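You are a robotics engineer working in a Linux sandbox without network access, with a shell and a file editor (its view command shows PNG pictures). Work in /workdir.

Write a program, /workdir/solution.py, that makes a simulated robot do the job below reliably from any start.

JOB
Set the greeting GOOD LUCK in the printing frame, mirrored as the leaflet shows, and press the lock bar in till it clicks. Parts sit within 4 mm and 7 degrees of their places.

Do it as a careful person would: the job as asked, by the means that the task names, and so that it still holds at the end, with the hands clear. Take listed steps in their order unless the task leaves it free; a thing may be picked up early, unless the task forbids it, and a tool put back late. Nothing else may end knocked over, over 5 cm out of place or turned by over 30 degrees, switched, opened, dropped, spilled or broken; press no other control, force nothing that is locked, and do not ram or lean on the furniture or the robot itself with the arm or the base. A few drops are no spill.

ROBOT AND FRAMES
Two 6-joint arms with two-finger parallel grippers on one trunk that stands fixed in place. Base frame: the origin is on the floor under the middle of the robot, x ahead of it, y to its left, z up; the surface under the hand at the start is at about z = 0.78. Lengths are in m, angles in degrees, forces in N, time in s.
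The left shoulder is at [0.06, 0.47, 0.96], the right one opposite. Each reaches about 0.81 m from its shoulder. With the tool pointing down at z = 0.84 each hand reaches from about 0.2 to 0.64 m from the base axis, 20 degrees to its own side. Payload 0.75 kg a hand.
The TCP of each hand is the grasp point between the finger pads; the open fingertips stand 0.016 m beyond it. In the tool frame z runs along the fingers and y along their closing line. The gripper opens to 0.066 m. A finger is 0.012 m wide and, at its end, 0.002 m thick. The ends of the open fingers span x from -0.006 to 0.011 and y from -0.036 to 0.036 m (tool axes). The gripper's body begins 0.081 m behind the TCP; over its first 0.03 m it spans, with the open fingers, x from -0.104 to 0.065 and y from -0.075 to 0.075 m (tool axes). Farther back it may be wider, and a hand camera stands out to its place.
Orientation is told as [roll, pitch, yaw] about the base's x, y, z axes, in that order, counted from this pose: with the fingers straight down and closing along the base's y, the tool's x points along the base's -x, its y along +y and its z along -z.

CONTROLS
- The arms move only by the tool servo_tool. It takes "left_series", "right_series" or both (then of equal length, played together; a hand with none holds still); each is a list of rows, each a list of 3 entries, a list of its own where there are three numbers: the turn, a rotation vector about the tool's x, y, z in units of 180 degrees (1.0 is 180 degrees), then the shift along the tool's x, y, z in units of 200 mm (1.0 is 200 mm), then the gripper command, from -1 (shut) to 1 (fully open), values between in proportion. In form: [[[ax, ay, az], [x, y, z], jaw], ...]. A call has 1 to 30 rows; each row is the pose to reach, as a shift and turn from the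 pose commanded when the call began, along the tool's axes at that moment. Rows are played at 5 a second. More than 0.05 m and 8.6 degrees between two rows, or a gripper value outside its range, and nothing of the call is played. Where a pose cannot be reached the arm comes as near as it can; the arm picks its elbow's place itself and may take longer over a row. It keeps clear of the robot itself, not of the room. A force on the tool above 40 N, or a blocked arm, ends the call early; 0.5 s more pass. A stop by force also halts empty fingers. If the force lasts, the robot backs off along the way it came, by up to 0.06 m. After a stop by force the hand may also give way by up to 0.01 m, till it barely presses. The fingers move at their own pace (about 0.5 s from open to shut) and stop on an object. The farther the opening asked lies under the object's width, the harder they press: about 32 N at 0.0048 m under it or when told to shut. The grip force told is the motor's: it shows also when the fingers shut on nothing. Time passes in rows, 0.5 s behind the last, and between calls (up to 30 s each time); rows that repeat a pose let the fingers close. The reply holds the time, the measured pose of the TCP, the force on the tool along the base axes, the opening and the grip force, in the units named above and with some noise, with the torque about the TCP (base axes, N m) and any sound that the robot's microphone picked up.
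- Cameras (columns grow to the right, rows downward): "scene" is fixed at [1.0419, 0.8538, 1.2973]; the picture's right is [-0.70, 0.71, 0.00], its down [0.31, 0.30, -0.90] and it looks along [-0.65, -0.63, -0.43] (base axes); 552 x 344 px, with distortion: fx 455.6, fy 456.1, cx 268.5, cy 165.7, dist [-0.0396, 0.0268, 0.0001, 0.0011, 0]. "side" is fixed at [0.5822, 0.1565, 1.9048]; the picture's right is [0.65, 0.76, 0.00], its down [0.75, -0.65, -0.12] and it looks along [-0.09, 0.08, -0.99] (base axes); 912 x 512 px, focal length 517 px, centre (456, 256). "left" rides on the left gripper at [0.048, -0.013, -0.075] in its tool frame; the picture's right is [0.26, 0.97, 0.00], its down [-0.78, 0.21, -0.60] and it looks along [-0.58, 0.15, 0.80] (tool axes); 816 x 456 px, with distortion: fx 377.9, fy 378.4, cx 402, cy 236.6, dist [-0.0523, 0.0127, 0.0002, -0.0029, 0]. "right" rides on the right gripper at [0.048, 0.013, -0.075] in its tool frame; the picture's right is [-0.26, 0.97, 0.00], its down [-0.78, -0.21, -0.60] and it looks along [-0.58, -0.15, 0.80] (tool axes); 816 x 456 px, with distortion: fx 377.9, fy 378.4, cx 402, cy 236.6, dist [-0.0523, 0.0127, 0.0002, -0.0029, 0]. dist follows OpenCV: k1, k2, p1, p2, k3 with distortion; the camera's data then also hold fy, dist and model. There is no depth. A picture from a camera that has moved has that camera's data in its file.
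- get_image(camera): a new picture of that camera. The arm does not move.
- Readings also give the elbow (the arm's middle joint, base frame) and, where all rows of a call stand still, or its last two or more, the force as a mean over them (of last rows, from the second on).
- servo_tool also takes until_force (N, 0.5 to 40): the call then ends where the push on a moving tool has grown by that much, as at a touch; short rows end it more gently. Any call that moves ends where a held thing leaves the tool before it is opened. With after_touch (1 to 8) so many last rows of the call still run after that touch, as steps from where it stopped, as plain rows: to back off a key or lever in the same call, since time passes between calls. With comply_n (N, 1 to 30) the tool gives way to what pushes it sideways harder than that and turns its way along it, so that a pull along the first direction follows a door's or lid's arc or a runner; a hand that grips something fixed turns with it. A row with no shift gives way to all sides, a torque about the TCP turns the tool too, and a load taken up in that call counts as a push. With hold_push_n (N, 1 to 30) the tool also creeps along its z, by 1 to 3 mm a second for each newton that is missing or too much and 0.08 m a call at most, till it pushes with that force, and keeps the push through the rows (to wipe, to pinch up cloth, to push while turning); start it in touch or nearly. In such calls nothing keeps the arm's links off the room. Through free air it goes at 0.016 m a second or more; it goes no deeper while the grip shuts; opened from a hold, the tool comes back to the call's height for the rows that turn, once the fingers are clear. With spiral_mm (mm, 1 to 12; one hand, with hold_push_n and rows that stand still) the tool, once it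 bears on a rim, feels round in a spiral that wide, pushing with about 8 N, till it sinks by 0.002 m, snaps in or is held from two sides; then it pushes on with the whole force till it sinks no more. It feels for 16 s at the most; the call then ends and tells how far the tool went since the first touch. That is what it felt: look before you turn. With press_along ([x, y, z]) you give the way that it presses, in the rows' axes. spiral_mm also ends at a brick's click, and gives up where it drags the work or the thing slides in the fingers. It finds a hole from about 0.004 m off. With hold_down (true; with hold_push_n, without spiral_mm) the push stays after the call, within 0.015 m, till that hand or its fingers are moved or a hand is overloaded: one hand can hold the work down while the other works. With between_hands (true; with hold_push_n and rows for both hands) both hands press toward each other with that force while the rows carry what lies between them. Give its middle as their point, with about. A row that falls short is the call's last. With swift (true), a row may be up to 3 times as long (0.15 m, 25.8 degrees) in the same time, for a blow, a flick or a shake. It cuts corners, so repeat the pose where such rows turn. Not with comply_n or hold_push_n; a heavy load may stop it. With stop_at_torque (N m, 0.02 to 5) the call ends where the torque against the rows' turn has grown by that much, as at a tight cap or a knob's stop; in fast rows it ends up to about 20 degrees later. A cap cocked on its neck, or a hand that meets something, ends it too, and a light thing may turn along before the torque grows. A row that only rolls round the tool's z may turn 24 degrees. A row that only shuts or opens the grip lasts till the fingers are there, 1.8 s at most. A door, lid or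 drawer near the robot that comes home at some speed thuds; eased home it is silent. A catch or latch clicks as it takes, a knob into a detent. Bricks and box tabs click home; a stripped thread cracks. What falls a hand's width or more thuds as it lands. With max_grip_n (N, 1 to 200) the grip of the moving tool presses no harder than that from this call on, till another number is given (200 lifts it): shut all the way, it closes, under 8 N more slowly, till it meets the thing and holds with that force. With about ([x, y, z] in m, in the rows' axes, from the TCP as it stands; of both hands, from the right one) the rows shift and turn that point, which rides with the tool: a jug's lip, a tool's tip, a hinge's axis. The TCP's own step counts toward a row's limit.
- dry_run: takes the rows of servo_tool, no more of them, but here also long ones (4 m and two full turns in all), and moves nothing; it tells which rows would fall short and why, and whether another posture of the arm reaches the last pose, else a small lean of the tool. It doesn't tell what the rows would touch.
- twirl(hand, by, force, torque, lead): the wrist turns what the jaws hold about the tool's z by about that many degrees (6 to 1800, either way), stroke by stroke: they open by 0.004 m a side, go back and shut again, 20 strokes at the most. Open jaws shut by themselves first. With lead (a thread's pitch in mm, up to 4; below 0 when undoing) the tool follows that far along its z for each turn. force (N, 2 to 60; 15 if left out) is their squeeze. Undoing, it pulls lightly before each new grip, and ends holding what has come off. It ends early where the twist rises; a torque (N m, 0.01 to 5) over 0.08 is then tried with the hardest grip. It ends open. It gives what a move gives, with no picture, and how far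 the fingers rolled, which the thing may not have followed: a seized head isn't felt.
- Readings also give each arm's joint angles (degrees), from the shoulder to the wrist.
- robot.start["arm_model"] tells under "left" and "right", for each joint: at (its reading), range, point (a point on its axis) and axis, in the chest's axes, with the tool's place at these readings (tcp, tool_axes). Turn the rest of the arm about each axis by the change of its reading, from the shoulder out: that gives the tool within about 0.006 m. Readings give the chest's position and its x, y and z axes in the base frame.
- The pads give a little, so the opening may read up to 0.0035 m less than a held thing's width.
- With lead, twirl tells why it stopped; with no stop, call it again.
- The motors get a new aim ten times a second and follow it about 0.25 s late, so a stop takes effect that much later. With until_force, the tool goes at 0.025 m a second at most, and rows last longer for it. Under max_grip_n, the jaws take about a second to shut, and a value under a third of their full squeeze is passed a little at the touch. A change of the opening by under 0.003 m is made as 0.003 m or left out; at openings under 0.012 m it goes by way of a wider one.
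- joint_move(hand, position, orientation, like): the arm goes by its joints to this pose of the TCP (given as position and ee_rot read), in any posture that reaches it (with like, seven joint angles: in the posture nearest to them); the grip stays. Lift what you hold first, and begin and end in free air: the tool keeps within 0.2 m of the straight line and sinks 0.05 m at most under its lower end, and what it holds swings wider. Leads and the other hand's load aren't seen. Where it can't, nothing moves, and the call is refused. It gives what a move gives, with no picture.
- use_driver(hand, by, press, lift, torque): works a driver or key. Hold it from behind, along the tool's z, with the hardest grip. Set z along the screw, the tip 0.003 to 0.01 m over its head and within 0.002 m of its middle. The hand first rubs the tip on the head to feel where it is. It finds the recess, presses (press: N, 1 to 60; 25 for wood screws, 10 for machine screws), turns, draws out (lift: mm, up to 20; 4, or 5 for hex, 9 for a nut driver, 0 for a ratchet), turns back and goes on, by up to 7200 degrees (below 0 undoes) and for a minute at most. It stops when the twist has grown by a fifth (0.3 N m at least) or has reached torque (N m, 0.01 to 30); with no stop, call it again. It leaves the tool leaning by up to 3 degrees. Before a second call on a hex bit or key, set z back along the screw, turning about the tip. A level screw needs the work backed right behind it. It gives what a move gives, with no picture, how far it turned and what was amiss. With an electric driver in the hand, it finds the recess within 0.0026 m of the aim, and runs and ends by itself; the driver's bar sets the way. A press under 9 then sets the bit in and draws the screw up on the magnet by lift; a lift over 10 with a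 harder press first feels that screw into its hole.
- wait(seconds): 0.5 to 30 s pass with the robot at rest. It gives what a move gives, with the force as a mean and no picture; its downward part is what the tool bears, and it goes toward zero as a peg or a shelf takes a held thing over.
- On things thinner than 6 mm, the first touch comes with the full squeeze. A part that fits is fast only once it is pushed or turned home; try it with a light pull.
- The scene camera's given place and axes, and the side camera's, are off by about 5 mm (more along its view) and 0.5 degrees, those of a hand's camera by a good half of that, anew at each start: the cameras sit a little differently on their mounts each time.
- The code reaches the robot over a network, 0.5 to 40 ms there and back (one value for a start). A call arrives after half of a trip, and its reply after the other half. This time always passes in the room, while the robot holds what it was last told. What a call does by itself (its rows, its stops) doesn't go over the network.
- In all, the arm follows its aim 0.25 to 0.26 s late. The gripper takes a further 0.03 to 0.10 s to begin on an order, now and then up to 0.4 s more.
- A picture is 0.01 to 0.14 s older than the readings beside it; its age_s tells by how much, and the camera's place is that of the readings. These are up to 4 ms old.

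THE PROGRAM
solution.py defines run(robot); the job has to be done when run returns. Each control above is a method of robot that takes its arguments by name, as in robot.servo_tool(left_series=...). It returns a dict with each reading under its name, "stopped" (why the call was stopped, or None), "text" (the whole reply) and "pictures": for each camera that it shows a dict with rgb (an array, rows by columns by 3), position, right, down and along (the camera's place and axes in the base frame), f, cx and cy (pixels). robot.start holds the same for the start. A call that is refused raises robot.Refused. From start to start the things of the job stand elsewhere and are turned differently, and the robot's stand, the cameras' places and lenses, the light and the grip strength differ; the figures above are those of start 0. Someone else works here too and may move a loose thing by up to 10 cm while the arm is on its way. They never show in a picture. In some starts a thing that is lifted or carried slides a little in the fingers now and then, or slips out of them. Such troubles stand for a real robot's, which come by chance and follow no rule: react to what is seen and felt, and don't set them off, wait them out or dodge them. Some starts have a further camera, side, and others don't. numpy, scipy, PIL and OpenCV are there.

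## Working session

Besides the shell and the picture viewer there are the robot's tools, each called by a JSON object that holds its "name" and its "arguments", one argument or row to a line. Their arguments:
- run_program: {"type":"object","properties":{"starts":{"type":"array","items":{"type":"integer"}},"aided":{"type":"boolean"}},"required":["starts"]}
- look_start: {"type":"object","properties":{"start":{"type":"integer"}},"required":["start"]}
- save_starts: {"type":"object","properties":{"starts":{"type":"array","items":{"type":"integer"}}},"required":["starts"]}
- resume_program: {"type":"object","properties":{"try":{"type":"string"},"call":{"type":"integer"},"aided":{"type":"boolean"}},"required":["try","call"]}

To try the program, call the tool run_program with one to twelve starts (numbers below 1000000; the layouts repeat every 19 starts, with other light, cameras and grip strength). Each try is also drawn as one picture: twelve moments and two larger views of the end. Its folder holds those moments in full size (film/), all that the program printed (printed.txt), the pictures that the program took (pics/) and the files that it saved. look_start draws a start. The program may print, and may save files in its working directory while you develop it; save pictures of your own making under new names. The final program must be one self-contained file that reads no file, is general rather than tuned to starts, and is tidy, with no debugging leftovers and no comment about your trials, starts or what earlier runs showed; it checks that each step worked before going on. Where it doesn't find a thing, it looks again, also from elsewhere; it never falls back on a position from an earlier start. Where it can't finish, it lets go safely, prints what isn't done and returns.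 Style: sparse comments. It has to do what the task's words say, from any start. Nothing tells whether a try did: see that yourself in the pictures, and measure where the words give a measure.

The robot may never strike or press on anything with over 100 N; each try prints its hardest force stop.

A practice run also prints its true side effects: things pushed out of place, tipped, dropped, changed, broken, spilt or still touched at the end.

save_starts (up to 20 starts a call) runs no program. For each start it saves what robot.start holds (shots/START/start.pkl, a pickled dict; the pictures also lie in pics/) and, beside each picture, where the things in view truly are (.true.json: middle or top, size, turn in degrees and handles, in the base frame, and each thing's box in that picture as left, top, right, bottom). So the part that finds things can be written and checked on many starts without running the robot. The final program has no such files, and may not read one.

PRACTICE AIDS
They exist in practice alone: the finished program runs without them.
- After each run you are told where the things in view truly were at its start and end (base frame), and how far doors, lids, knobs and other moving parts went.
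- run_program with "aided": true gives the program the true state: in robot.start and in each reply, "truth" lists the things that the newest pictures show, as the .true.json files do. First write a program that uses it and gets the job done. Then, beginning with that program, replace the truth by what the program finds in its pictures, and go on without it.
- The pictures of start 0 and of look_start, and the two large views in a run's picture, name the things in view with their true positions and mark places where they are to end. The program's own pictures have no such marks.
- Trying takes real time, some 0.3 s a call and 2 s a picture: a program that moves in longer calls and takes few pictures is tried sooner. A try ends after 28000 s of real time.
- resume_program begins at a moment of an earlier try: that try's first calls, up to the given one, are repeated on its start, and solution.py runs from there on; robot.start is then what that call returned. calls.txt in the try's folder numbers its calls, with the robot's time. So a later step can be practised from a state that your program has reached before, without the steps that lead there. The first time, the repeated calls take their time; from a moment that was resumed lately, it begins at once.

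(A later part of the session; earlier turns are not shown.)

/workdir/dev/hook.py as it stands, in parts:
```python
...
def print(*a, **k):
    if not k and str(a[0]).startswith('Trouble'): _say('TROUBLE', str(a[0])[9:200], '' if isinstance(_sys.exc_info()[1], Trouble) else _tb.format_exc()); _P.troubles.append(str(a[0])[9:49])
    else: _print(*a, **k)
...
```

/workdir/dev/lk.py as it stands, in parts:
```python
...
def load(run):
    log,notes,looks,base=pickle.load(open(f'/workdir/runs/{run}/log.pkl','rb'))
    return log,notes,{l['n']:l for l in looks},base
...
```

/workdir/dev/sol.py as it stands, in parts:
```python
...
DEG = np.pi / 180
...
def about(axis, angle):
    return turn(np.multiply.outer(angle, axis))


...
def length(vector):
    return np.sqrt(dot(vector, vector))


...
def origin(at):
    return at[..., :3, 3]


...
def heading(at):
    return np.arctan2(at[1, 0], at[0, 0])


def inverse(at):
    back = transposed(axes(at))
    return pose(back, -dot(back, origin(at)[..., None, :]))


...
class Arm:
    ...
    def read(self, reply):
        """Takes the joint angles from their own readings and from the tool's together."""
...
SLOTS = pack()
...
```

{"name": "run_program", "arguments": {
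  "starts": [162,163,164,165,166,167,168,169,170,171,172,173],
  "aided": false
}}

```text
start 162: the program ran to its end; ended at 938 s after 469 calls; force stops 0; side effects: none; picture: runs/029_start162/film.png
truly, at the start (base frame, m): printing frame middle [0.465, 0.059, 0.796], turned 102.0 degrees; letter g block middle [0.265, -0.142, 0.801], turned -11.0 degrees; letter o block middle [0.48, -0.206, 0.791], turned 150.0 degrees; letter o block middle [0.367, -0.048, 0.801], turned -73.0 degrees; letter d block middle [0.485, 0.172, 0.791], turned -43.0 degrees; letter l block middle [0.411, 0.194, 0.801], turned -8.0 degrees; letter u block middle [0.36, 0.054, 0.801], turned 83.0 degrees; letter c block middle [0.456, 0.228, 0.801], turned 22.0 degrees; letter k block middle [0.483, -0.097, 0.792], turned 152.0 degrees; spacer bar middle [0.272, 0.269, 0.797], turned -175.0 degrees; lock bar middle [0.323, -0.075, 0.798], turned 101.0 degrees; letter q block middle [0.287, 0.203, 0.801], turned -98.0 degrees; letter t block middle [0.351, 0.203, 0.801], turned -83.0 degrees; project board middle [0.347, 0.05, 0.784], turned -90.0 degrees; letter p block middle [0.415, -0.163, 0.801], turned -88.0 degrees; card offcut middle [0.566, 0.187, 0.783], its own corners [[0.578, 0.231, 0.783], [0.522, 0.175, 0.783], [0.554, 0.143, 0.783], [0.61, 0.2, 0.783]], 100% lying open
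truly, at the end (base frame, m): printing frame middle [0.418, 0.07, 0.797], turned 127.0 degrees; letter g block middle [0.373, 0.079, 0.806], turned 127.0 degrees; letter o block middle [0.401, 0.043, 0.806], turned -53.0 degrees; letter o block middle [0.387, 0.061, 0.806], turned -53.0 degrees; letter d block middle [0.415, 0.025, 0.806], turned 127.0 degrees; letter l block middle [0.406, 0.106, 0.806], turned 127.0 degrees; letter u block middle [0.419, 0.088, 0.806], turned 127.0 degrees; letter c block middle [0.432, 0.07, 0.806], turned 127.0 degrees; letter k block middle [0.447, 0.051, 0.806], turned 127.0 degrees; spacer bar middle [0.411, 0.065, 0.802], turned -53.0 degrees; lock bar middle [0.445, 0.091, 0.805], turned 127.0 degrees; leaflet middle [0.359, 0.546, 0.913], turned -93.0 degrees; letter q block middle [0.287, 0.203, 0.801], turned -98.0 degrees; letter t block middle [0.351, 0.203, 0.801], turned -83.0 degrees; letter p block middle [0.415, -0.163, 0.801], turned -88.0 degrees
truly, parts that move: heat tool switch slides from 0 (shut) to 12 (open) mm: -0 at the start, -0 to -0 on the way, -0 at the end
GOOD LUCK is set and the lock has clicked.

start 163: the program ran to its end; ended at 625 s after 312 calls; force stops 0; side effects: none; picture: runs/029_start163/film.png
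truly, at the start (base frame, m): printing frame middle [0.434, 0.119, 0.797], turned 56.0 degrees; letter g block middle [0.364, -0.004, 0.801], turned -130.0 degrees; letter o block middle [0.362, -0.149, 0.801], turned 152.0 degrees; letter o block middle [0.311, 0.291, 0.801], turned 104.0 degrees; letter d block middle [0.365, -0.085, 0.801], turned 10.0 degrees; letter l block middle [0.323, 0.331, 0.801], turned 170.0 degrees; letter u block middle [0.331, 0.184, 0.801], turned 172.0 degrees; letter c block middle [0.384, 0.317, 0.801], turned 69.0 degrees; letter k block middle [0.455, -0.063, 0.801], turned -27.0 degrees; spacer bar middle [0.279, 0.152, 0.797], turned -89.0 degrees; lock bar middle [0.273, -0.162, 0.798], turned 113.0 degrees; letter p block middle [0.413, -0.126, 0.801], turned -89.0 degrees; project board middle [0.35, 0.089, 0.784], turned -91.0 degrees; letter t block middle [0.358, 0.242, 0.801], turned -84.0 degrees; letter q block middle [0.294, 0.243, 0.801], turned -99.0 degrees; palette tile middle [0.6, -0.295, 0.783], turned -93.0 degrees
truly, at the end (base frame, m): printing frame middle [0.406, 0.133, 0.797], turned 45.0 degrees; letter g block middle [0.408, 0.179, 0.806], turned 45.0 degrees; letter o block middle [0.376, 0.146, 0.806], turned 45.0 degrees; letter o block middle [0.392, 0.162, 0.806], turned 45.0 degrees; letter d block middle [0.36, 0.13, 0.806], turned 45.0 degrees; letter l block middle [0.439, 0.151, 0.806], turned 45.0 degrees; letter u block middle [0.424, 0.135, 0.806], turned 45.0 degrees; letter c block middle [0.408, 0.119, 0.806], turned 45.0 degrees; letter k block middle [0.391, 0.102, 0.806], turned 45.0 degrees; spacer bar middle [0.399, 0.14, 0.802], turned -135.0 degrees; lock bar middle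 [0.43, 0.109, 0.805], turned -135.0 degrees; letter q block middle [0.293, 0.243, 0.801], turned -99.0 degrees; leaflet middle [0.37, 0.627, 0.913], turned -86.0 degrees; letter t block middle [0.357, 0.242, 0.801], turned -84.0 degrees
truly, parts that move: heat tool switch slides from 0 (shut) to 12 (open) mm: -0 at the start, -0 to -0 on the way, -0 at the end
GOOD LUCK is set and the lock has clicked.

start 164: the program ran to its end; ended at 708 s after 339 calls; force stops 0; side effects: none; picture: runs/029_start164/film.png
truly, at the start (base frame, m): printing frame middle [0.409, 0.054, 0.797], turned -89.0 degrees; letter g block middle [0.401, -0.043, 0.801], turned 137.0 degrees; letter o block middle [0.347, -0.175, 0.801], turned -32.0 degrees; letter o block middle [0.341, -0.058, 0.801], turned -162.0 degrees; letter d block middle [0.307, -0.006, 0.801], turned 6.0 degrees; letter l block middle [0.432, 0.282, 0.801], turned 3.0 degrees; letter u block middle [0.292, 0.225, 0.801], turned -97.0 degrees; letter c block middle [0.485, 0.162, 0.801], turned -9.0 degrees; letter k block middle [0.502, -0.099, 0.801], turned 58.0 degrees; spacer bar middle [0.396, 0.144, 0.797], turned -7.0 degrees; lock bar middle [0.512, 0.072, 0.796], turned -118.0 degrees; letter q block middle [0.333, 0.203, 0.801], turned -97.0 degrees; letter p block middle [0.467, -0.161, 0.801], turned -87.0 degrees; letter t block middle [0.397, 0.204, 0.801], turned -82.0 degrees; project board middle [0.396, 0.051, 0.784], turned -89.0 degrees; card offcut middle [0.616, 0.187, 0.783], its own corners [[0.628, 0.231, 0.783], [0.572, 0.175, 0.783], [0.604, 0.143, 0.783], [0.66, 0.2, 0.783]], 100% lying open
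truly, at the end (base frame, m): printing frame middle [0.412, 0.05, 0.797], turned -88.0 degrees; letter g block middle [0.444, 0.017, 0.806], turned -88.0 degrees; letter o block middle [0.443, 0.039, 0.806], turned 92.0 degrees; letter o block middle [0.442, 0.062, 0.806], turned -88.0 degrees; letter d block middle [0.441, 0.085, 0.806], turned -88.0 degrees; letter l block middle [0.402, 0.014, 0.806], turned -88.0 degrees; letter u block middle [0.402, 0.035, 0.806], turned -88.0 degrees; letter c block middle [0.401, 0.058, 0.806], turned -88.0 degrees; letter k block middle [0.4, 0.081, 0.806], turned -88.0 degrees; spacer bar middle [0.422, 0.05, 0.802], turned -88.0 degrees; lock bar middle [0.379, 0.049, 0.805], turned 92.0 degrees; leaflet middle [0.395, 0.537, 0.913], turned -93.0 degrees; letter q block middle [0.333, 0.202, 0.801], turned -97.0 degrees; letter t block middle [0.397, 0.203, 0.801], turned -82.0 degrees
Trouble: the O is not where it was
GOOD LUCK is set and the lock has clicked.

start 165: the program ran to its end; ended at 969 s after 473 calls; force stops 0; side effects: none; picture: runs/029_start165/film.png
truly, at the start (base frame, m): printing frame middle [0.382, 0.043, 0.797], turned -91.0 degrees; letter g block middle [0.308, -0.155, 0.801], turned 24.0 degrees; letter o block middle [0.477, -0.086, 0.793], turned 59.0 degrees; letter o block middle [0.489, 0.132, 0.793], turned -85.0 degrees; letter d block middle [0.263, -0.174, 0.801], turned -72.0 degrees; letter l block middle [0.305, 0.292, 0.801], turned -96.0 degrees; letter u block middle [0.485, 0.263, 0.793], turned 101.0 degrees; letter c block middle [0.244, 0.267, 0.801], turned 96.0 degrees; letter k block middle [0.421, 0.15, 0.801], turned -91.0 degrees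; spacer bar middle [0.317, 0.134, 0.797], turned 13.0 degrees; lock bar middle [0.278, -0.015, 0.798], turned -118.0 degrees; letter p block middle [0.411, -0.171, 0.801], turned -89.0 degrees; project board middle [0.347, 0.043, 0.784], turned -91.0 degrees; letter q block middle [0.29, 0.198, 0.801], turned -99.0 degrees; letter t block middle [0.354, 0.196, 0.801], turned -84.0 degrees; paper towel middle [0.62, -0.154, 0.784], its own corners [[0.525, -0.076, 0.785], [0.512, -0.213, 0.784], [0.716, -0.233, 0.785], [0.729, -0.096, 0.787]], 100% lying open
truly, at the end (base frame, m): printing frame middle [0.384, 0.04, 0.797], turned -91.0 degrees; letter g block middle [0.414, 0.006, 0.806], turned -91.0 degrees; letter o block middle [0.414, 0.028, 0.806], turned 89.0 degrees; letter o block middle [0.415, 0.051, 0.806], turned -91.0 degrees; letter d block middle [0.415, 0.074, 0.806], turned -91.0 degrees; letter l block middle [0.372, 0.005, 0.806], turned -91.0 degrees; letter u block middle [0.373, 0.026, 0.806], turned -91.0 degrees; letter c block middle [0.373, 0.049, 0.806], turned -91.0 degrees; letter k block middle [0.374, 0.073, 0.806], turned -91.0 degrees; spacer bar middle [0.394, 0.04, 0.802], turned 89.0 degrees; lock bar middle [0.351, 0.041, 0.805], turned 89.0 degrees; leaflet middle [0.341, 0.565, 0.913], turned -92.0 degrees; letter q block middle [0.29, 0.198, 0.801], turned -99.0 degrees; letter t block middle [0.354, 0.196, 0.801], turned -84.0 degrees; letter p block middle [0.411, -0.171, 0.801], turned -89.0 degrees
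Trouble: the K is not where it was
GOOD LUCK is set and the lock has clicked.

start 166: the program ran to its end; ended at 966 s after 450 calls; force stops 0; side effects: none; picture: runs/029_start166/film.png
truly, at the start (base frame, m): printing frame middle [0.378, -0.068, 0.797], turned -89.0 degrees; letter g block middle [0.45, -0.172, 0.801], turned -175.0 degrees; letter o block middle [0.255, -0.224, 0.801], turned -89.0 degrees; letter o block middle [0.327, 0.037, 0.801], turned 112.0 degrees; letter d block middle [0.391, -0.161, 0.801], turned -26.0 degrees; letter l block middle [0.386, 0.171, 0.801], turned 165.0 degrees; letter u block middle [0.444, 0.198, 0.795], turned -114.0 degrees; letter c block middle [0.478, 0.101, 0.791], turned -86.0 degrees; letter k block middle [0.253, -0.268, 0.801], turned 112.0 degrees; spacer bar middle [0.275, -0.036, 0.797], turned 87.0 degrees; lock bar middle [0.326, -0.295, 0.798], turned 108.0 degrees; letter q block middle [0.279, 0.082, 0.801], turned -97.0 degrees; letter t block middle [0.343, 0.084, 0.801], turned -82.0 degrees; letter p block middle [0.416, -0.28, 0.801], turned -87.0 degrees; project board middle [0.343, -0.069, 0.784], turned -89.0 degrees; card offcut middle [0.566, 0.087, 0.783], its own corners [[0.578, 0.131, 0.783], [0.522, 0.075, 0.783], [0.554, 0.043, 0.783], [0.61, 0.1, 0.783]], 100% lying open
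truly, at the end (base frame, m): printing frame middle [0.379, -0.068, 0.797], turned -89.0 degrees; letter g block middle [0.41, -0.102, 0.806], turned -89.0 degrees; letter o block middle [0.409, -0.055, 0.806], turned 91.0 degrees; letter o block middle [0.409, -0.078, 0.806], turned 91.0 degrees; letter d block middle [0.408, -0.033, 0.806], turned -89.0 degrees; letter l block middle [0.369, -0.104, 0.806], turned -89.0 degrees; letter u block middle [0.368, -0.083, 0.806], turned -89.0 degrees; letter c block middle [0.368, -0.06, 0.806], turned -89.0 degrees; letter k block middle [0.367, -0.036, 0.806], turned -89.0 degrees; spacer bar middle [0.388, -0.067, 0.802], turned -89.0 degrees; lock bar middle [0.345, -0.069, 0.805], turned -89.0 degrees; leaflet middle [0.357, 0.446, 0.913], turned -94.0 degrees; letter p block middle [0.416, -0.28, 0.801], turned -87.0 degrees; letter q block middle [0.279, 0.082, 0.801], turned -97.0 degrees
Trouble: the U is not where it was
GOOD LUCK is set and the lock has clicked.

start 167: the program ran to its end; ended at 724 s after 369 calls; force stops 0; side effects: none; picture: runs/029_start167/film.png
truly, at the start (base frame, m): printing frame middle [0.502, 0.028, 0.797], turned 92.0 degrees; letter g block middle [0.453, -0.082, 0.801], turned -52.0 degrees; letter o block middle [0.308, -0.2, 0.801], turned 7.0 degrees; letter o block middle [0.506, 0.132, 0.801], turned -60.0 degrees; letter d block middle [0.534, -0.195, 0.793], turned 101.0 degrees; letter l block middle [0.43, 0.245, 0.801], turned 122.0 degrees; letter u block middle [0.336, 0.066, 0.801], turned -108.0 degrees; letter c block middle [0.388, 0.088, 0.801], turned -22.0 degrees; letter k block middle [0.511, -0.121, 0.801], turned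 116.0 degrees; spacer bar middle [0.302, 0.222, 0.797], turned 91.0 degrees; lock bar middle [0.478, 0.201, 0.798], turned 167.0 degrees; letter q block middle [0.34, 0.19, 0.801], turned -97.0 degrees; letter t block middle [0.404, 0.191, 0.801], turned -82.0 degrees; project board middle [0.402, 0.038, 0.784], turned -89.0 degrees; letter p block middle [0.473, -0.174, 0.801], turned -87.0 degrees; card offcut middle [0.616, 0.187, 0.783], its own corners [[0.628, 0.231, 0.783], [0.572, 0.175, 0.783], [0.604, 0.143, 0.783], [0.66, 0.2, 0.783]], 100% lying open
truly, at the end (base frame, m): printing frame middle [0.461, 0.043, 0.797], turned 82.0 degrees; letter g block middle [0.436, 0.081, 0.806], turned 82.0 degrees; letter o block middle [0.43, 0.035, 0.806], turned -98.0 degrees; letter o block middle [0.433, 0.058, 0.806], turned -98.0 degrees; letter d block middle [0.427, 0.013, 0.806], turned 82.0 degrees; letter l block middle [0.477, 0.077, 0.806], turned 82.0 degrees; letter u block middle [0.474, 0.055, 0.806], turned 82.0 degrees; letter c block middle [0.471, 0.033, 0.806], turned 82.0 degrees; letter k block middle [0.468, 0.009, 0.806], turned 82.0 degrees; spacer bar middle [0.452, 0.044, 0.802], turned -98.0 degrees; lock bar middle [0.494, 0.038, 0.805], turned 82.0 degrees; leaflet middle [0.411, 0.529, 0.913], turned -85.0 degrees; letter q block middle [0.34, 0.19, 0.801], turned -97.0 degrees; letter t block middle [0.404, 0.191, 0.801], turned -82.0 degrees
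truly, parts that move: heat tool switch slides from 0 (shut) to 12 (open) mm: -0 at the start, -0 to -0 on the way, -0 at the end
GOOD LUCK is set and the lock has clicked.

start 168: the program ran to its end; ended at 720 s after 357 calls; force stops 0; side effects: none; picture: runs/029_start168/film.png
truly, at the start (base frame, m): printing frame middle [0.482, 0.032, 0.797], turned -91.0 degrees; letter g block middle [0.466, 0.15, 0.801], turned -41.0 degrees; letter o block middle [0.486, -0.071, 0.801], turned 35.0 degrees; letter o block middle [0.518, 0.143, 0.797], turned -47.0 degrees; letter d block middle [0.344, -0.025, 0.801], turned 29.0 degrees; letter l block middle [0.297, 0.289, 0.801], turned -37.0 degrees; letter u block middle [0.537, 0.251, 0.793], turned 60.0 degrees; letter c block middle [0.303, 0.137, 0.801], turned 180.0 degrees; letter k block middle [0.338, 0.037, 0.801], turned 114.0 degrees; spacer bar middle [0.387, -0.021, 0.797], turned -96.0 degrees; lock bar middle [0.533, -0.168, 0.791], turned -99.0 degrees; letter p block middle [0.459, -0.167, 0.801], turned -89.0 degrees; letter q block middle [0.338, 0.201, 0.801], turned -99.0 degrees; letter t block middle [0.402, 0.2, 0.801], turned -84.0 degrees; project board middle [0.395, 0.047, 0.784], turned -91.0 degrees; paper towel middle [0.67, -0.154, 0.784], its own corners [[0.575, -0.076, 0.785], [0.562, -0.213, 0.784], [0.766, -0.233, 0.785], [0.779, -0.096, 0.787]], 100% lying open
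truly, at the end (base frame, m): printing frame middle [0.458, 0.053, 0.797], turned -69.0 degrees; letter g block middle [0.499, 0.032, 0.806], turned -69.0 degrees; letter o block middle [0.491, 0.053, 0.806], turned -69.0 degrees; letter o block middle [0.482, 0.074, 0.806], turned -69.0 degrees; letter d block middle [0.474, 0.095, 0.806], turned -69.0 degrees; letter l block middle [0.461, 0.015, 0.806], turned -69.0 degrees; letter u block middle [0.453, 0.035, 0.806], turned -69.0 degrees; letter c block middle [0.445, 0.057, 0.806], turned -69.0 degrees; letter k block middle [0.436, 0.079, 0.806], turned -69.0 degrees; spacer bar middle [0.467, 0.056, 0.802], turned -69.0 degrees; lock bar middle [0.427, 0.041, 0.805], turned -69.0 degrees; leaflet middle [0.411, 0.584, 0.913], turned -83.0 degrees; letter q block middle [0.338, 0.201, 0.801], turned -99.0 degrees; letter t block middle [0.402, 0.2, 0.801], turned -84.0 degrees
truly, parts that move: spray button slides from 0 (shut) to 6 (open) mm: -0 at the start, -0 to -0 on the way, -0 at the end
GOOD LUCK is set and the lock has clicked.

start 169: the program ran to its end; ended at 976 s after 450 calls; force stops 0; side effects: none; picture: runs/029_start169/film.png
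truly, at the start (base frame, m): printing frame middle [0.43, -0.059, 0.797], turned -89.0 degrees; letter g block middle [0.304, -0.208, 0.801], turned -78.0 degrees; letter o block middle [0.481, -0.148, 0.801], turned -155.0 degrees; letter o block middle [0.518, 0.189, 0.791], turned 89.0 degrees; letter d block middle [0.427, 0.054, 0.801], turned 1.0 degrees; letter l block middle [0.473, 0.142, 0.801], turned -173.0 degrees; letter u block middle [0.367, 0.029, 0.801], turned 51.0 degrees; letter c block middle [0.49, 0.098, 0.801], turned -104.0 degrees; letter k block middle [0.512, 0.048, 0.798], turned 140.0 degrees; spacer bar middle [0.322, 0.0, 0.797], turned -87.0 degrees; lock bar middle [0.401, -0.186, 0.798], turned 37.0 degrees; letter q block middle [0.332, 0.091, 0.801], turned -97.0 degrees; letter t block middle [0.396, 0.093, 0.801], turned -82.0 degrees; project board middle [0.395, -0.06, 0.784], turned -89.0 degrees; letter p block middle [0.468, -0.272, 0.801], turned -87.0 degrees; card offcut middle [0.616, 0.087, 0.783], its own corners [[0.628, 0.131, 0.783], [0.572, 0.075, 0.783], [0.604, 0.043, 0.783], [0.66, 0.1, 0.783]], 100% lying open
truly, at the end (base frame, m): printing frame middle [0.431, -0.06, 0.797], turned -89.0 degrees; letter g block middle [0.462, -0.093, 0.806], turned -89.0 degrees; letter o block middle [0.461, -0.07, 0.806], turned 91.0 degrees; letter o block middle [0.461, -0.047, 0.806], turned 91.0 degrees; letter d block middle [0.46, -0.024, 0.806], turned -89.0 degrees; letter l block middle [0.421, -0.096, 0.806], turned -89.0 degrees; letter u block middle [0.42, -0.074, 0.806], turned -89.0 degrees; letter c block middle [0.419, -0.051, 0.806], turned -89.0 degrees; letter k block middle [0.419, -0.028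, 0.806], turned -89.0 degrees; spacer bar middle [0.44, -0.059, 0.802], turned -89.0 degrees; lock bar middle [0.397, -0.061, 0.805], turned 91.0 degrees; leaflet middle [0.416, 0.462, 0.913], turned -87.0 degrees; letter p block middle [0.468, -0.272, 0.801], turned -87.0 degrees; letter q block middle [0.332, 0.091, 0.801], turned -97.0 degrees
GOOD LUCK is set and the lock has clicked.

start 170: the program ran to its end; ended at 948 s after 463 calls; force stops 0; side effects: none; picture: runs/029_start170/film.png
truly, at the start (base frame, m): printing frame middle [0.396, 0.089, 0.797], turned 173.0 degrees; letter g block middle [0.269, -0.097, 0.801], turned -49.0 degrees; letter o block middle [0.452, -0.012, 0.801], turned 16.0 degrees; letter o block middle [0.401, 0.266, 0.801], turned 58.0 degrees; letter d block middle [0.374, 0.192, 0.801], turned -4.0 degrees; letter l block middle [0.485, 0.279, 0.793], turned -79.0 degrees; letter u block middle [0.415, 0.313, 0.801], turned -86.0 degrees; letter c block middle [0.326, 0.344, 0.801], turned -5.0 degrees; letter k block middle [0.254, -0.044, 0.801], turned -59.0 degrees; spacer bar middle [0.268, 0.17, 0.797], turned 79.0 degrees; lock bar middle [0.339, -0.164, 0.796], turned 81.0 degrees; letter p block middle [0.415, -0.113, 0.801], turned -88.0 degrees; project board middle [0.347, 0.1, 0.784], turned -90.0 degrees; letter q block middle [0.287, 0.253, 0.801], turned -98.0 degrees; letter t block middle [0.351, 0.253, 0.801], turned -83.0 degrees; paper towel middle [0.62, -0.104, 0.784], its own corners [[0.525, -0.026, 0.785], [0.512, -0.163, 0.784], [0.716, -0.182, 0.785], [0.729, -0.045, 0.787]], 100% lying open
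truly, at the end (base frame, m): printing frame middle [0.397, 0.087, 0.797], turned 174.0 degrees; letter g block middle [0.359, 0.06, 0.806], turned 174.0 degrees; letter o block middle [0.405, 0.055, 0.806], turned -6.0 degrees; letter o block middle [0.382, 0.058, 0.806], turned 174.0 degrees; letter d block middle [0.427, 0.053, 0.806], turned 174.0 degrees; letter l block middle [0.362, 0.102, 0.806], turned 174.0 degrees; letter u block middle [0.384, 0.099, 0.806], turned 174.0 degrees; letter c block middle [0.407, 0.097, 0.806], turned 174.0 degrees; letter k block middle [0.431, 0.094, 0.806], turned 174.0 degrees; spacer bar middle [0.396, 0.077, 0.802], turned -6.0 degrees; lock bar middle [0.4, 0.12, 0.805], turned 174.0 degrees; letter q block middle [0.287, 0.253, 0.801], turned -98.0 degrees; leaflet middle [0.377, 0.599, 0.913], turned -93.0 degrees; letter t block middle [0.351, 0.253, 0.801], turned -83.0 degrees
Trouble: the K is not where it was
Trouble: the right arm was stopped: stopped in row 5 (right hand): the held thing left the tool; the commanded pose is now the measured one
Trouble: the lock has not clicked
GOOD LUCK is set and the lock has clicked.

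start 171: the program ran to its end; ended at 754 s after 369 calls; force stops 0; side effects: none; picture: runs/029_start171/film.png
truly, at the start (base frame, m): printing frame middle [0.382, 0.0, 0.797], turned -90.0 degrees; letter g block middle [0.265, -0.238, 0.801], turned 112.0 degrees; letter o block middle [0.364, -0.151, 0.801], turned 165.0 degrees; letter o block middle [0.266, 0.006, 0.801], turned 129.0 degrees; letter d block middle [0.486, 0.024, 0.791], turned 0.0 degrees; letter l block middle [0.278, 0.08, 0.801], turned -152.0 degrees; letter u block middle [0.366, 0.117, 0.801], turned -89.0 degrees; letter c block middle [0.344, 0.232, 0.801], turned 72.0 degrees; letter k block middle [0.277, -0.111, 0.801], turned -147.0 degrees; spacer bar middle [0.473, 0.104, 0.788], turned 93.0 degrees; lock bar middle [0.462, -0.092, 0.797], turned 178.0 degrees; letter t block middle [0.351, 0.153, 0.801], turned -83.0 degrees; letter q block middle [0.287, 0.153, 0.801], turned -98.0 degrees; project board middle [0.347, 0.0, 0.784], turned -90.0 degrees; card offcut middle [0.566, 0.137, 0.783], its own corners [[0.578, 0.181, 0.783], [0.522, 0.125, 0.783], [0.554, 0.093, 0.783], [0.61, 0.15, 0.783]], 100% lying open; letter p block middle [0.415, -0.213, 0.801], turned -88.0 degrees
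truly, at the end (base frame, m): printing frame middle [0.387, -0.003, 0.797], turned -90.0 degrees; letter g block middle [0.418, -0.037, 0.806], turned -90.0 degrees; letter o block middle [0.417, -0.014, 0.806], turned -90.0 degrees; letter o block middle [0.417, 0.009, 0.806], turned 90.0 degrees; letter d block middle [0.417, 0.032, 0.806], turned -90.0 degrees; letter l block middle [0.376, -0.039, 0.806], turned -90.0 degrees; letter u block middle [0.376, -0.017, 0.806], turned -90.0 degrees; letter c block middle [0.376, 0.006, 0.806], turned -89.0 degrees; letter k block middle [0.376, 0.03, 0.806], turned -90.0 degrees; spacer bar middle [0.397, -0.003, 0.802], turned 90.0 degrees; lock bar middle [0.354, -0.003, 0.805], turned 91.0 degrees; leaflet middle [0.352, 0.508, 0.913], turned -93.0 degrees; letter q block middle [0.287, 0.153, 0.801], turned -98.0 degrees; letter t block middle [0.351, 0.153, 0.801], turned -83.0 degrees; letter p block middle [0.415, -0.213, 0.801], turned -88.0 degrees
GOOD LUCK is set and the lock has clicked.

start 172: the program ran to its end; ended at 857 s after 403 calls; force stops 0; side effects: none; picture: runs/029_start172/film.png
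truly, at the start (base frame, m): printing frame middle [0.432, 0.0, 0.797], turned -90.0 degrees; letter g block middle [0.518, -0.166, 0.797], turned 122.0 degrees; letter o block middle [0.313, 0.01, 0.801], turned -39.0 degrees; letter o block middle [0.38, 0.215, 0.801], turned 51.0 degrees; letter d block middle [0.486, -0.282, 0.791], turned -75.0 degrees; letter l block middle [0.327, 0.278, 0.79], turned 64.0 degrees; letter u block middle [0.449, 0.149, 0.801], turned 67.0 degrees; letter c block middle [0.311, 0.069, 0.801], turned -16.0 degrees; letter k block middle [0.314, -0.089, 0.801], turned -42.0 degrees; spacer bar middle [0.355, 0.112, 0.797], turned -3.0 degrees; lock bar middle [0.422, -0.096, 0.798], turned -1.0 degrees; letter q block middle [0.337, 0.153, 0.801], turned -98.0 degrees; letter t block middle [0.401, 0.153, 0.801], turned -83.0 degrees; letter p block middle [0.465, -0.213, 0.801], turned -88.0 degrees; project board middle [0.397, 0.0, 0.784], turned -90.0 degrees; card offcut middle [0.616, 0.137, 0.783], its own corners [[0.628, 0.181, 0.783], [0.572, 0.125, 0.783], [0.604, 0.093, 0.783], [0.66, 0.15, 0.783]], 100% lying open
truly, at the end (base frame, m): printing frame middle [0.44, -0.003, 0.797], turned -93.0 degrees; letter g block middle [0.468, -0.039, 0.806], turned -93.0 degrees; letter o block middle [0.471, 0.007, 0.806], turned -93.0 degrees; letter o block middle [0.469, -0.016, 0.806], turned -93.0 degrees; letter d block middle [0.472, 0.029, 0.806], turned -93.0 degrees; letter l block middle [0.427, -0.038, 0.806], turned -93.0 degrees; letter u block middle [0.428, -0.017, 0.806], turned -93.0 degrees; letter c block middle [0.429, 0.006, 0.806], turned -93.0 degrees; letter k block middle [0.43, 0.03, 0.806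], turned -93.0 degrees; spacer bar middle [0.449, -0.004, 0.802], turned 87.0 degrees; lock bar middle [0.406, -0.001, 0.805], turned 87.0 degrees; leaflet middle [0.431, 0.528, 0.913], turned -91.0 degrees; letter q block middle [0.337, 0.153, 0.801], turned -98.0 degrees; letter t block middle [0.401, 0.153, 0.801], turned -83.0 degrees; letter p block middle [0.465, -0.213, 0.801], turned -88.0 degrees
GOOD LUCK is set and the lock has clicked.

start 173: the program ran to its end; ended at 968 s after 467 calls; force stops 0; side effects: none; picture: runs/029_start173/film.png
truly, at the start (base frame, m): printing frame middle [0.475, -0.008, 0.797], turned 113.0 degrees; letter g block middle [0.583, -0.124, 0.793], turned 103.0 degrees; letter o block middle [0.538, 0.112, 0.801], turned 107.0 degrees; letter o block middle [0.412, 0.147, 0.801], turned -107.0 degrees; letter d block middle [0.463, -0.132, 0.801], turned 86.0 degrees; letter l block middle [0.496, 0.122, 0.801], turned -101.0 degrees; letter u block middle [0.47, 0.251, 0.801], turned 120.0 degrees; letter c block middle [0.563, 0.253, 0.797], turned 134.0 degrees; letter k block middle [0.373, -0.014, 0.801], turned -71.0 degrees; spacer bar middle [0.369, 0.099, 0.797], turned -88.0 degrees; lock bar middle [0.433, -0.177, 0.798], turned 168.0 degrees; leaflet middle [0.454, 0.553, 0.913], turned -84.0 degrees; letter p block middle [0.508, -0.177, 0.801], turned -88.0 degrees; project board middle [0.441, 0.037, 0.784], turned -90.0 degrees; letter q block middle [0.382, 0.19, 0.801], turned -98.0 degrees; letter t block middle [0.446, 0.19, 0.801], turned -83.0 degrees
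truly, at the end (base frame, m): printing frame middle [0.442, -0.042, 0.797], turned 92.0 degrees; letter g block middle [0.41, -0.01, 0.806], turned 92.0 degrees; letter o block middle [0.412, -0.056, 0.806], turned 92.0 degrees; letter o block middle [0.411, -0.032, 0.806], turned -88.0 degrees; letter d block middle [0.413, -0.078, 0.806], turned 92.0 degrees; letter l block middle [0.452, -0.006, 0.806], turned 92.0 degrees; letter u block middle [0.452, -0.028, 0.806], turned 92.0 degrees; letter c block middle [0.453, -0.051, 0.806], turned 92.0 degrees; letter k block middle [0.454, -0.074, 0.806], turned 92.0 degrees; spacer bar middle [0.432, -0.042, 0.802], turned -88.0 degrees; lock bar middle [0.476, -0.041, 0.805], turned 93.0 degrees; leaflet middle [0.454, 0.553, 0.913], turned -84.0 degrees; letter q block middle [0.382, 0.19, 0.801], turned -98.0 degrees; letter t block middle [0.446, 0.19, 0.801], turned -83.0 degrees
truly, parts that move: spray button slides from 0 (shut) to 6 (open) mm: -0 at the start, -0 to -0 on the way, -0 at the end
GOOD LUCK is set and the lock has clicked.
```

```bash
cd /workdir/dev; ls ../runs/029_start170; cat ../runs/029_start170/printed.txt; sed -n 1,60p ../src/2_shapes.py
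```

```text
calls.txt
film
film.png
pics
printed.txt
solution.py
Trouble: the K is not where it was
Trouble: the right arm was stopped: stopped in row 5 (right hand): the held thing left the tool; the commanded pose is now the measured one
Trouble: the lock has not clicked
GOOD LUCK is set and the lock has clicked.


# ---------------------------------------------------------------- shapes

# The frame's x runs along its rows and its y toward the red stripe; z = 0 is its floor.
ROWS = ('GOOD', 'LUCK')
BOARD = np.array([220, 500, 9]) * MM
LEAFLET, LEAFLET_SLOPE = np.array([304, 420, 1]) * MM, 60 * DEG
FRAME = np.array([115.4, 110, 15.8]) * MM
POCKET = np.array([91.7, 86.3, 11]) * MM
STRIPE, STRIPE_PLACE = np.array([80.2, 6]) * MM, np.array([0, 49.05, 11.3]) * MM
SPACER = np.array([90.1, 15.8, 15.8]) * MM
LOCK = np.array([90, 17.8, 11]) * MM
KNOB = np.array([27.4, 11, 10.8]) * MM
RIM_TILT = POCKET[2] / POCKET[0]
BLOCK_DEPTH, BLOCK_HEIGHT, RELIEF, STROKE = 25.35 * MM, 21 * MM, 2.3 * MM, 4.2


def arc(x, y, a, b, start, end):
    angles = np.linspace(start, end, 25) * DEG
    return list(zip(x + a * np.cos(angles), y + b * np.sin(angles)))


# Each block's width and the middle lines of its mirrored letter, in mm.
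LETTERS = {
    'C': (21.8, [arc(0, 0, 7.1, 8.9, -137, 137)]),
    'D': (21.5, [[(7, -11), (7, 11)], [(7, 8.9)] + arc(0.7, 0, 7.6, 8.9, 90, 270) + [(7, -8.9)]]),
    'G': (22.4, [arc(0, 0, 7.45, 8.9, -183, 130), [(-9.4, -0.6), (-0.4, -0.6)]]),
    'K': (25, [[(8.75, -11), (8.75, 11)], [(8.75, -3), (-8.6, 9.3)], [(1.6, 1), (-8.6, -9.7)]]),
    'L': (19.45, [[(5.95, -11), (5.95, 11)], [(5.95, -8.9), (-8, -8.9)]]),
    'O': (22.95, [arc(0, 0, 7.65, 8.9, 0, 375)]),
    'P': (20.4, [[(6.5, -11), (6.5, 11)], [(6.5, 8.9)] + arc(0.5, 3.6, 6.9, 5.3, 90, 270) + [(6.5, -1.7)]]),
    'Q': (24, [arc(0.2, 0, 8.1, 8.9, 0, 375), [(-0.4, -2.6), (-8.4, -8.7)]]),
    'T': (21, [[(-8.8, 8.9), (8.8, 8.9)], [(0, 8.9), (0, -11)]]),
    'U': (24, [[(-8.2, 11)] + arc(0, -1, 8.2, 7.9, 180, 360) + [(8.2, 11)]]),
}


def draw_letter(letter):
    """The letter at 10 px a millimetre; columns run along x and rows along y."""
    image = np.zeros((280, 280), np.uint8)
    for line in LETTERS[letter][1]:
        line = np.array(line, float)
        across = unit(np.gradient(line, axis=0))[:, ::-1] * [-1, 1] * STROKE / 2
        for k in range(len(line) - 1):
            quad = np.vstack([line[k:k + 2] + across[k:k + 2], (line[k:k + 2] - across[k:k + 2])[::-1]])
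            cv2.fillConvexPoly(image, np.round(quad * 10 + 139.5).astype(np.int32), 1)
    return image


class Shape:
    """Solid boxes, and points on edges that a camera can find.

    An edge point has a place, a direction, and a normal and a span for both faces that meet there.
    A ridge shows when one of these faces does; any other edge needs both.
    """

    def __init__(self, size):
        self.half = np.array(size) / 2
        self.solids, self.rows = [], []
```

View /workdir/runs/029_start170/film.png

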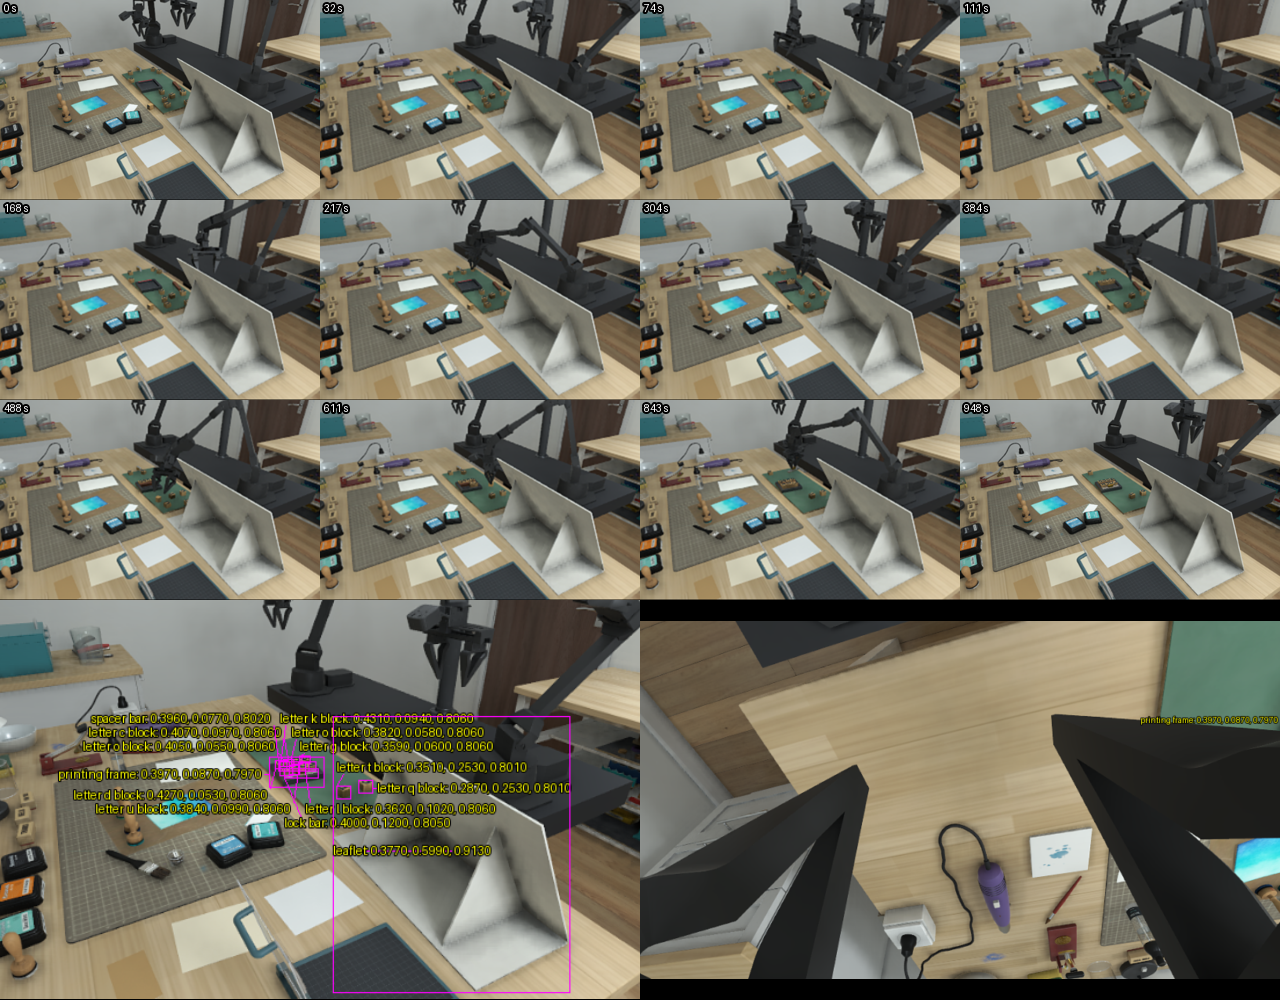

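```bash
cd /workdir/dev; export OMP_NUM_THREADS=1; cat > chk.py <<'E'
import sys; from sol import *
np.set_printoptions(precision=1,suppress=True,linewidth=200)
# line: start | frame0 x y yaw | frame x y yaw | g o o d l u c k spacer lock (x y yaw)
for line in open(sys.argv[1]):
    v=line.replace('|',' ').split()
    if not v: continue
    n,v=v[0],np.array(v[1:],float).reshape(-1,3)
    f0,f,parts=v[0],v[1],v[2:]
    R=about(Z,f[2]*DEG)[:2,:2]
    loc=(parts[:,:2]-f[:2])@R
    names=list('GOODLUCK')+['spacer','lock']
    errs=[];angs=[]
    for nm,p,a in zip(names,loc,parts[:,2]):
        errs.append(min(length(p-h[:2]*1000) for s,h in SLOTS if s==nm))
        d=(a-f[2]+180)%360-180
        if nm in('O','spacer','lock'): d=(d+90)%180-90
        angs.append(abs(d))
    print(n,'max err %.1f mm, %.0f deg; frame moved %.1f mm %.0f deg'%(max(errs),max(angs),length(f[:2]-f0[:2]),abs((f[2]-f0[2]+180)%360-180)),np.array(errs))
E
cat > e029.txt <<'E'
162 465 59 102 418 70 127 373 79 127 401 43 -53 387 61 -53 415 25 127 406 106 127 419 88 127 432 70 127 447 51 127 411 65 -53 445 91 127
163 434 119 56 406 133 45 408 179 45 376 146 45 392 162 45 360 130 45 439 151 45 424 135 45 408 119 45 391 102 45 399 140 -135 430 109 -135
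164 409 54 -89 412 50 -88 444 17 -88 443 39 92 442 62 -88 441 85 -88 402 14 -88 402 35 -88 401 58 -88 400 81 -88 422 50 -88 379 49 92
165 382 43 -91 384 40 -91 414 6 -91 414 28 89 415 51 -91 415 74 -91 372 5 -91 373 26 -91 373 49 -91 374 73 -91 394 40 89 351 41 89
166 378 -68 -89 379 -68 -89 410 -102 -89 409 -55 91 409 -78 91 408 -33 -89 369 -104 -89 368 -83 -89 368 -60 -89 367 -36 -89 388 -67 -89 345 -69 -89
167 502 28 92 461 43 82 436 81 82 430 35 -98 433 58 -98 427 13 82 477 77 82 474 55 82 471 33 82 468 9 82 452 44 -98 494 38 82
168 482 32 -91 458 53 -69 499 32 -69 491 53 -69 482 74 -69 474 95 -69 461 15 -69 453 35 -69 445 57 -69 436 79 -69 467 56 -69 427 41 -69
169 430 -59 -89 431 -60 -89 462 -93 -89 461 -70 91 461 -47 91 460 -24 -89 421 -96 -89 420 -74 -89 419 -51 -89 419 -28 -89 440 -59 -89 397 -61 91
170 396 89 173 397 87 174 359 60 174 405 55 -6 382 58 174 427 53 174 362 102 174 384 99 174 407 97 174 431 94 174 396 77 -6 400 120 174
171 382 0 -90 387 -3 -90 418 -37 -90 417 -14 -90 417 9 90 417 32 -90 376 -39 -90 376 -17 -90 376 6 -89 376 30 -90 397 -3 90 354 -3 91
172 432 0 -90 440 -3 -93 468 -39 -93 471 7 -93 469 -16 -93 472 29 -93 427 -38 -93 428 -17 -93 429 6 -93 430 30 -93 449 -4 87 406 -1 87
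173 475 -8 113 442 -42 92 410 -10 92 412 -56 92 411 -32 -88 413 -78 92 452 -6 92 452 -28 92 453 -51 92 454 -74 92 432 -42 -88 476 -41 93
E
python3 chk.py e029.txt; grep -n "SLOTS\b" ../src/2_shapes.py | head; sed -n '/^def layout/,/^SLOTS/p;/^SLOTS/,+12p' ../src/2_shapes.py
```

```text
162 max err 2.0 mm, 0 deg; frame moved 48.3 mm 25 deg [0.4 0.7 0.6 1.4 1.4 1.1 0.5 1.3 1.3 2. ]
163 max err 1.7 mm, 0 deg; frame moved 31.3 mm 11 deg [1.  1.  1.4 1.4 0.1 0.7 0.6 0.9 0.  1.7]
164 max err 0.8 mm, 0 deg; frame moved 5.0 mm 1 deg [0.7 0.2 0.1 0.8 0.8 0.3 0.1 0.6 0.4 0.8]
165 max err 1.3 mm, 0 deg; frame moved 3.6 mm 0 deg [1.2 0.6 0.7 1.3 1.2 0.2 0.6 0.9 0.2 0.9]
166 max err 1.8 mm, 0 deg; frame moved 1.0 mm 0 deg [0.1 1.5 1.6 1.6 0.3 0.7 0.4 0.8 1.2 1.8]
167 max err 1.6 mm, 0 deg; frame moved 43.7 mm 10 deg [0.7 1.5 1.2 1.6 0.5 0.9 0.6 1.3 0.9 1.2]
168 max err 1.0 mm, 0 deg; frame moved 31.9 mm 22 deg [0.4 0.4 0.5 0.6 0.4 0.8 0.1 0.6 0.6 1. ]
169 max err 2.4 mm, 0 deg; frame moved 1.4 mm 0 deg [1.1 1.6 1.5 2.4 0.3 0.8 1.4 0.8 1.2 1.8]
170 max err 1.2 mm, 0 deg; frame moved 2.2 mm 1 deg [0.5 0.6 0.1 0.3 0.6 0.2 0.5 1.2 0.2 1. ]
171 max err 1.9 mm, 1 deg; frame moved 5.8 mm 0 deg [0.8 1.1 1.1 1.9 0.3 0.5 0.6 1.1 0.1 0.8]
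172 max err 1.8 mm, 0 deg; frame moved 8.5 mm 3 deg [0.7 0.6 1.  0.5 0.7 0.6 0.8 1.2 1.  1.8]
173 max err 2.0 mm, 1 deg; frame moved 47.4 mm 21 deg [1.6 2.  0.9 1.8 0.8 0.8 0.9 0.5 0.4 1.8]
```

```bash
cd /workdir/dev; export OMP_NUM_THREADS=1; cat > t61.py <<'E'
import glob,re,numpy as np,pickle,os
from sol import *
out=[]
for d in sorted(glob.glob('/workdir/runs/02[0-58]_start*')):
    st=sorted(glob.glob(d+'/state_*.pkl'),key=lambda s:int(re.findall(r'_(\d+)\.pkl',s)[0]))
    if len(st)<2: continue
    fr=[]
    for s in (st[0],st[-1]):
        b=[at for n,at,_ in pickle.load(open(s,'rb'))['bodies'] if n=='frame']
        fr+=b
    if len(fr)==2:
        out.append((length(origin(fr[1])-origin(fr[0]))*1000,abs((heading(fr[1])-heading(fr[0])+np.pi)%(2*np.pi)-np.pi)/DEG,os.path.basename(d)))
for o in sorted(out)[::-1][:24]: print('%.1f mm %.1f deg %s'%o)
print(len(out), sorted([round(o[1],1) for o in out])[::-1][:10])
E
python3 t61.py
```

```text
48.1 mm 10.3 deg 023_start129
46.9 mm 8.4 deg 025_start148
46.5 mm 23.2 deg 021_start105
45.0 mm 24.0 deg 023_start124
44.0 mm 24.6 deg 025_start143
43.8 mm 22.2 deg 022_start116
43.5 mm 22.6 deg 024_start135
43.5 mm 22.7 deg 028_start154
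41.8 mm 22.8 deg 022_start119
41.3 mm 23.3 deg 025_start138
41.3 mm 23.4 deg 028_start160
41.2 mm 23.9 deg 028_start157
41.0 mm 11.0 deg 022_start117
40.4 mm 24.5 deg 021_start103
40.1 mm 23.5 deg 025_start141
39.8 mm 10.5 deg 025_start136
38.9 mm 10.9 deg 021_start110
38.2 mm 23.3 deg 021_start100
37.0 mm 9.7 deg 028_start155
36.0 mm 24.6 deg 023_start122
30.7 mm 23.3 deg 023_start130
30.5 mm 22.4 deg 021_start111
29.6 mm 22.2 deg 025_start149
28.5 mm 11.3 deg 023_start125
63 [np.float64(24.6), np.float64(24.6), np.float64(24.5), np.float64(24.0), np.float64(23.9), np.float64(23.5), np.float64(23.4), np.float64(23.3), np.float64(23.3), np.float64(23.3)]
```

```bash
cd /workdir/dev; export OMP_NUM_THREADS=1; cat > t62.py <<'E'
import glob,re,numpy as np,pickle,os
from sol import *
np.set_printoptions(precision=1,suppress=True,linewidth=200)
out=[]
for d in sorted(glob.glob('/workdir/runs/02[0-58]_start*')):
    st=sorted(glob.glob(d+'/state_*.pkl'),key=lambda s:int(re.findall(r'_(\d+)\.pkl',s)[0]))
    tr=open(d+'/trace.txt').read().split('\n')
    sh=[int(l.split()[0]) for l in tr if 'SHIFTED' in l]
    st=[s for s in st if int(re.findall(r'_(\d+)\.pkl',s)[0])>=(sh[-1] if sh else 0)]
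    if len(st)<2: continue
    fr=[]
    for s in (st[0],st[-1]):
        fr+=[at for n,at,_ in pickle.load(open(s,'rb'))['bodies'] if n=='frame']
    if len(fr)==2:
        e=inverse(fr[0])@fr[1]
        out.append([*origin(e)[:2]*1000,heading(e)/DEG])
out=np.array(out); print(len(out)); print(np.percentile(out,[0,5,25,50,75,95,100],axis=0))
E
python3 t62.py; sed -n '/^def slot/,/^$/p' ../src/2_shapes.py; grep -n "^PUSH\|^SLOTS\|^MOVE_COST" ../src/*.py; ls t5*.py; sed -n 1,30p t59.py
```

```text
63
[[-1.5 -1.8 -2.1]
 [-0.5 -0.3 -1.5]
 [ 0.5  1.1 -0.6]
 [ 1.8  2.4 -0.2]
 [ 2.8  3.9  0.1]
 [ 5.6  8.2  0.4]
 [ 6.2  9.3  2.1]]
../src/6_plan.py:4:PUSH = 1.2 * MM
../src/6_plan.py:6:MOVE_COST = 3.0
../src/6_plan.py:23:SLOTS = pack()
t5.py
t50.py
t51.py
t52.py
t53.py
t54.py
t55.py
t56.py
t57.py
t58.py
t59.py
# take stock again on cached surveys, against what the run found
from scans import *
for run in sys.argv[1:]:
    job,a=pickle.load(open(f'sv/{run}.pkl','rb'));job.keep_in_touch=lambda:0;job.take_stock(*a)
    old=re.findall(r'(\w+)\((-?\d+),(-?\d+),(-?\d+) T',next(l for l in open(f'/workdir/runs/{run}/trace.txt') if ' stock ' in l))
    old=[(n,np.array(p,float)) for n,*p in old];new=[(b.name,b.centre*1000-[0,0,780]) for b in job.bodies]
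    f=lambda A,B:' '.join('%s(%d,%d,%d)'%(n,*p) for n,p in A if not any(m==n and np.abs(p-q).max()<2.5 for m,q in B))
    print(run[9:],'-',f(old,new),'+',f(new,old),flush=True)
```

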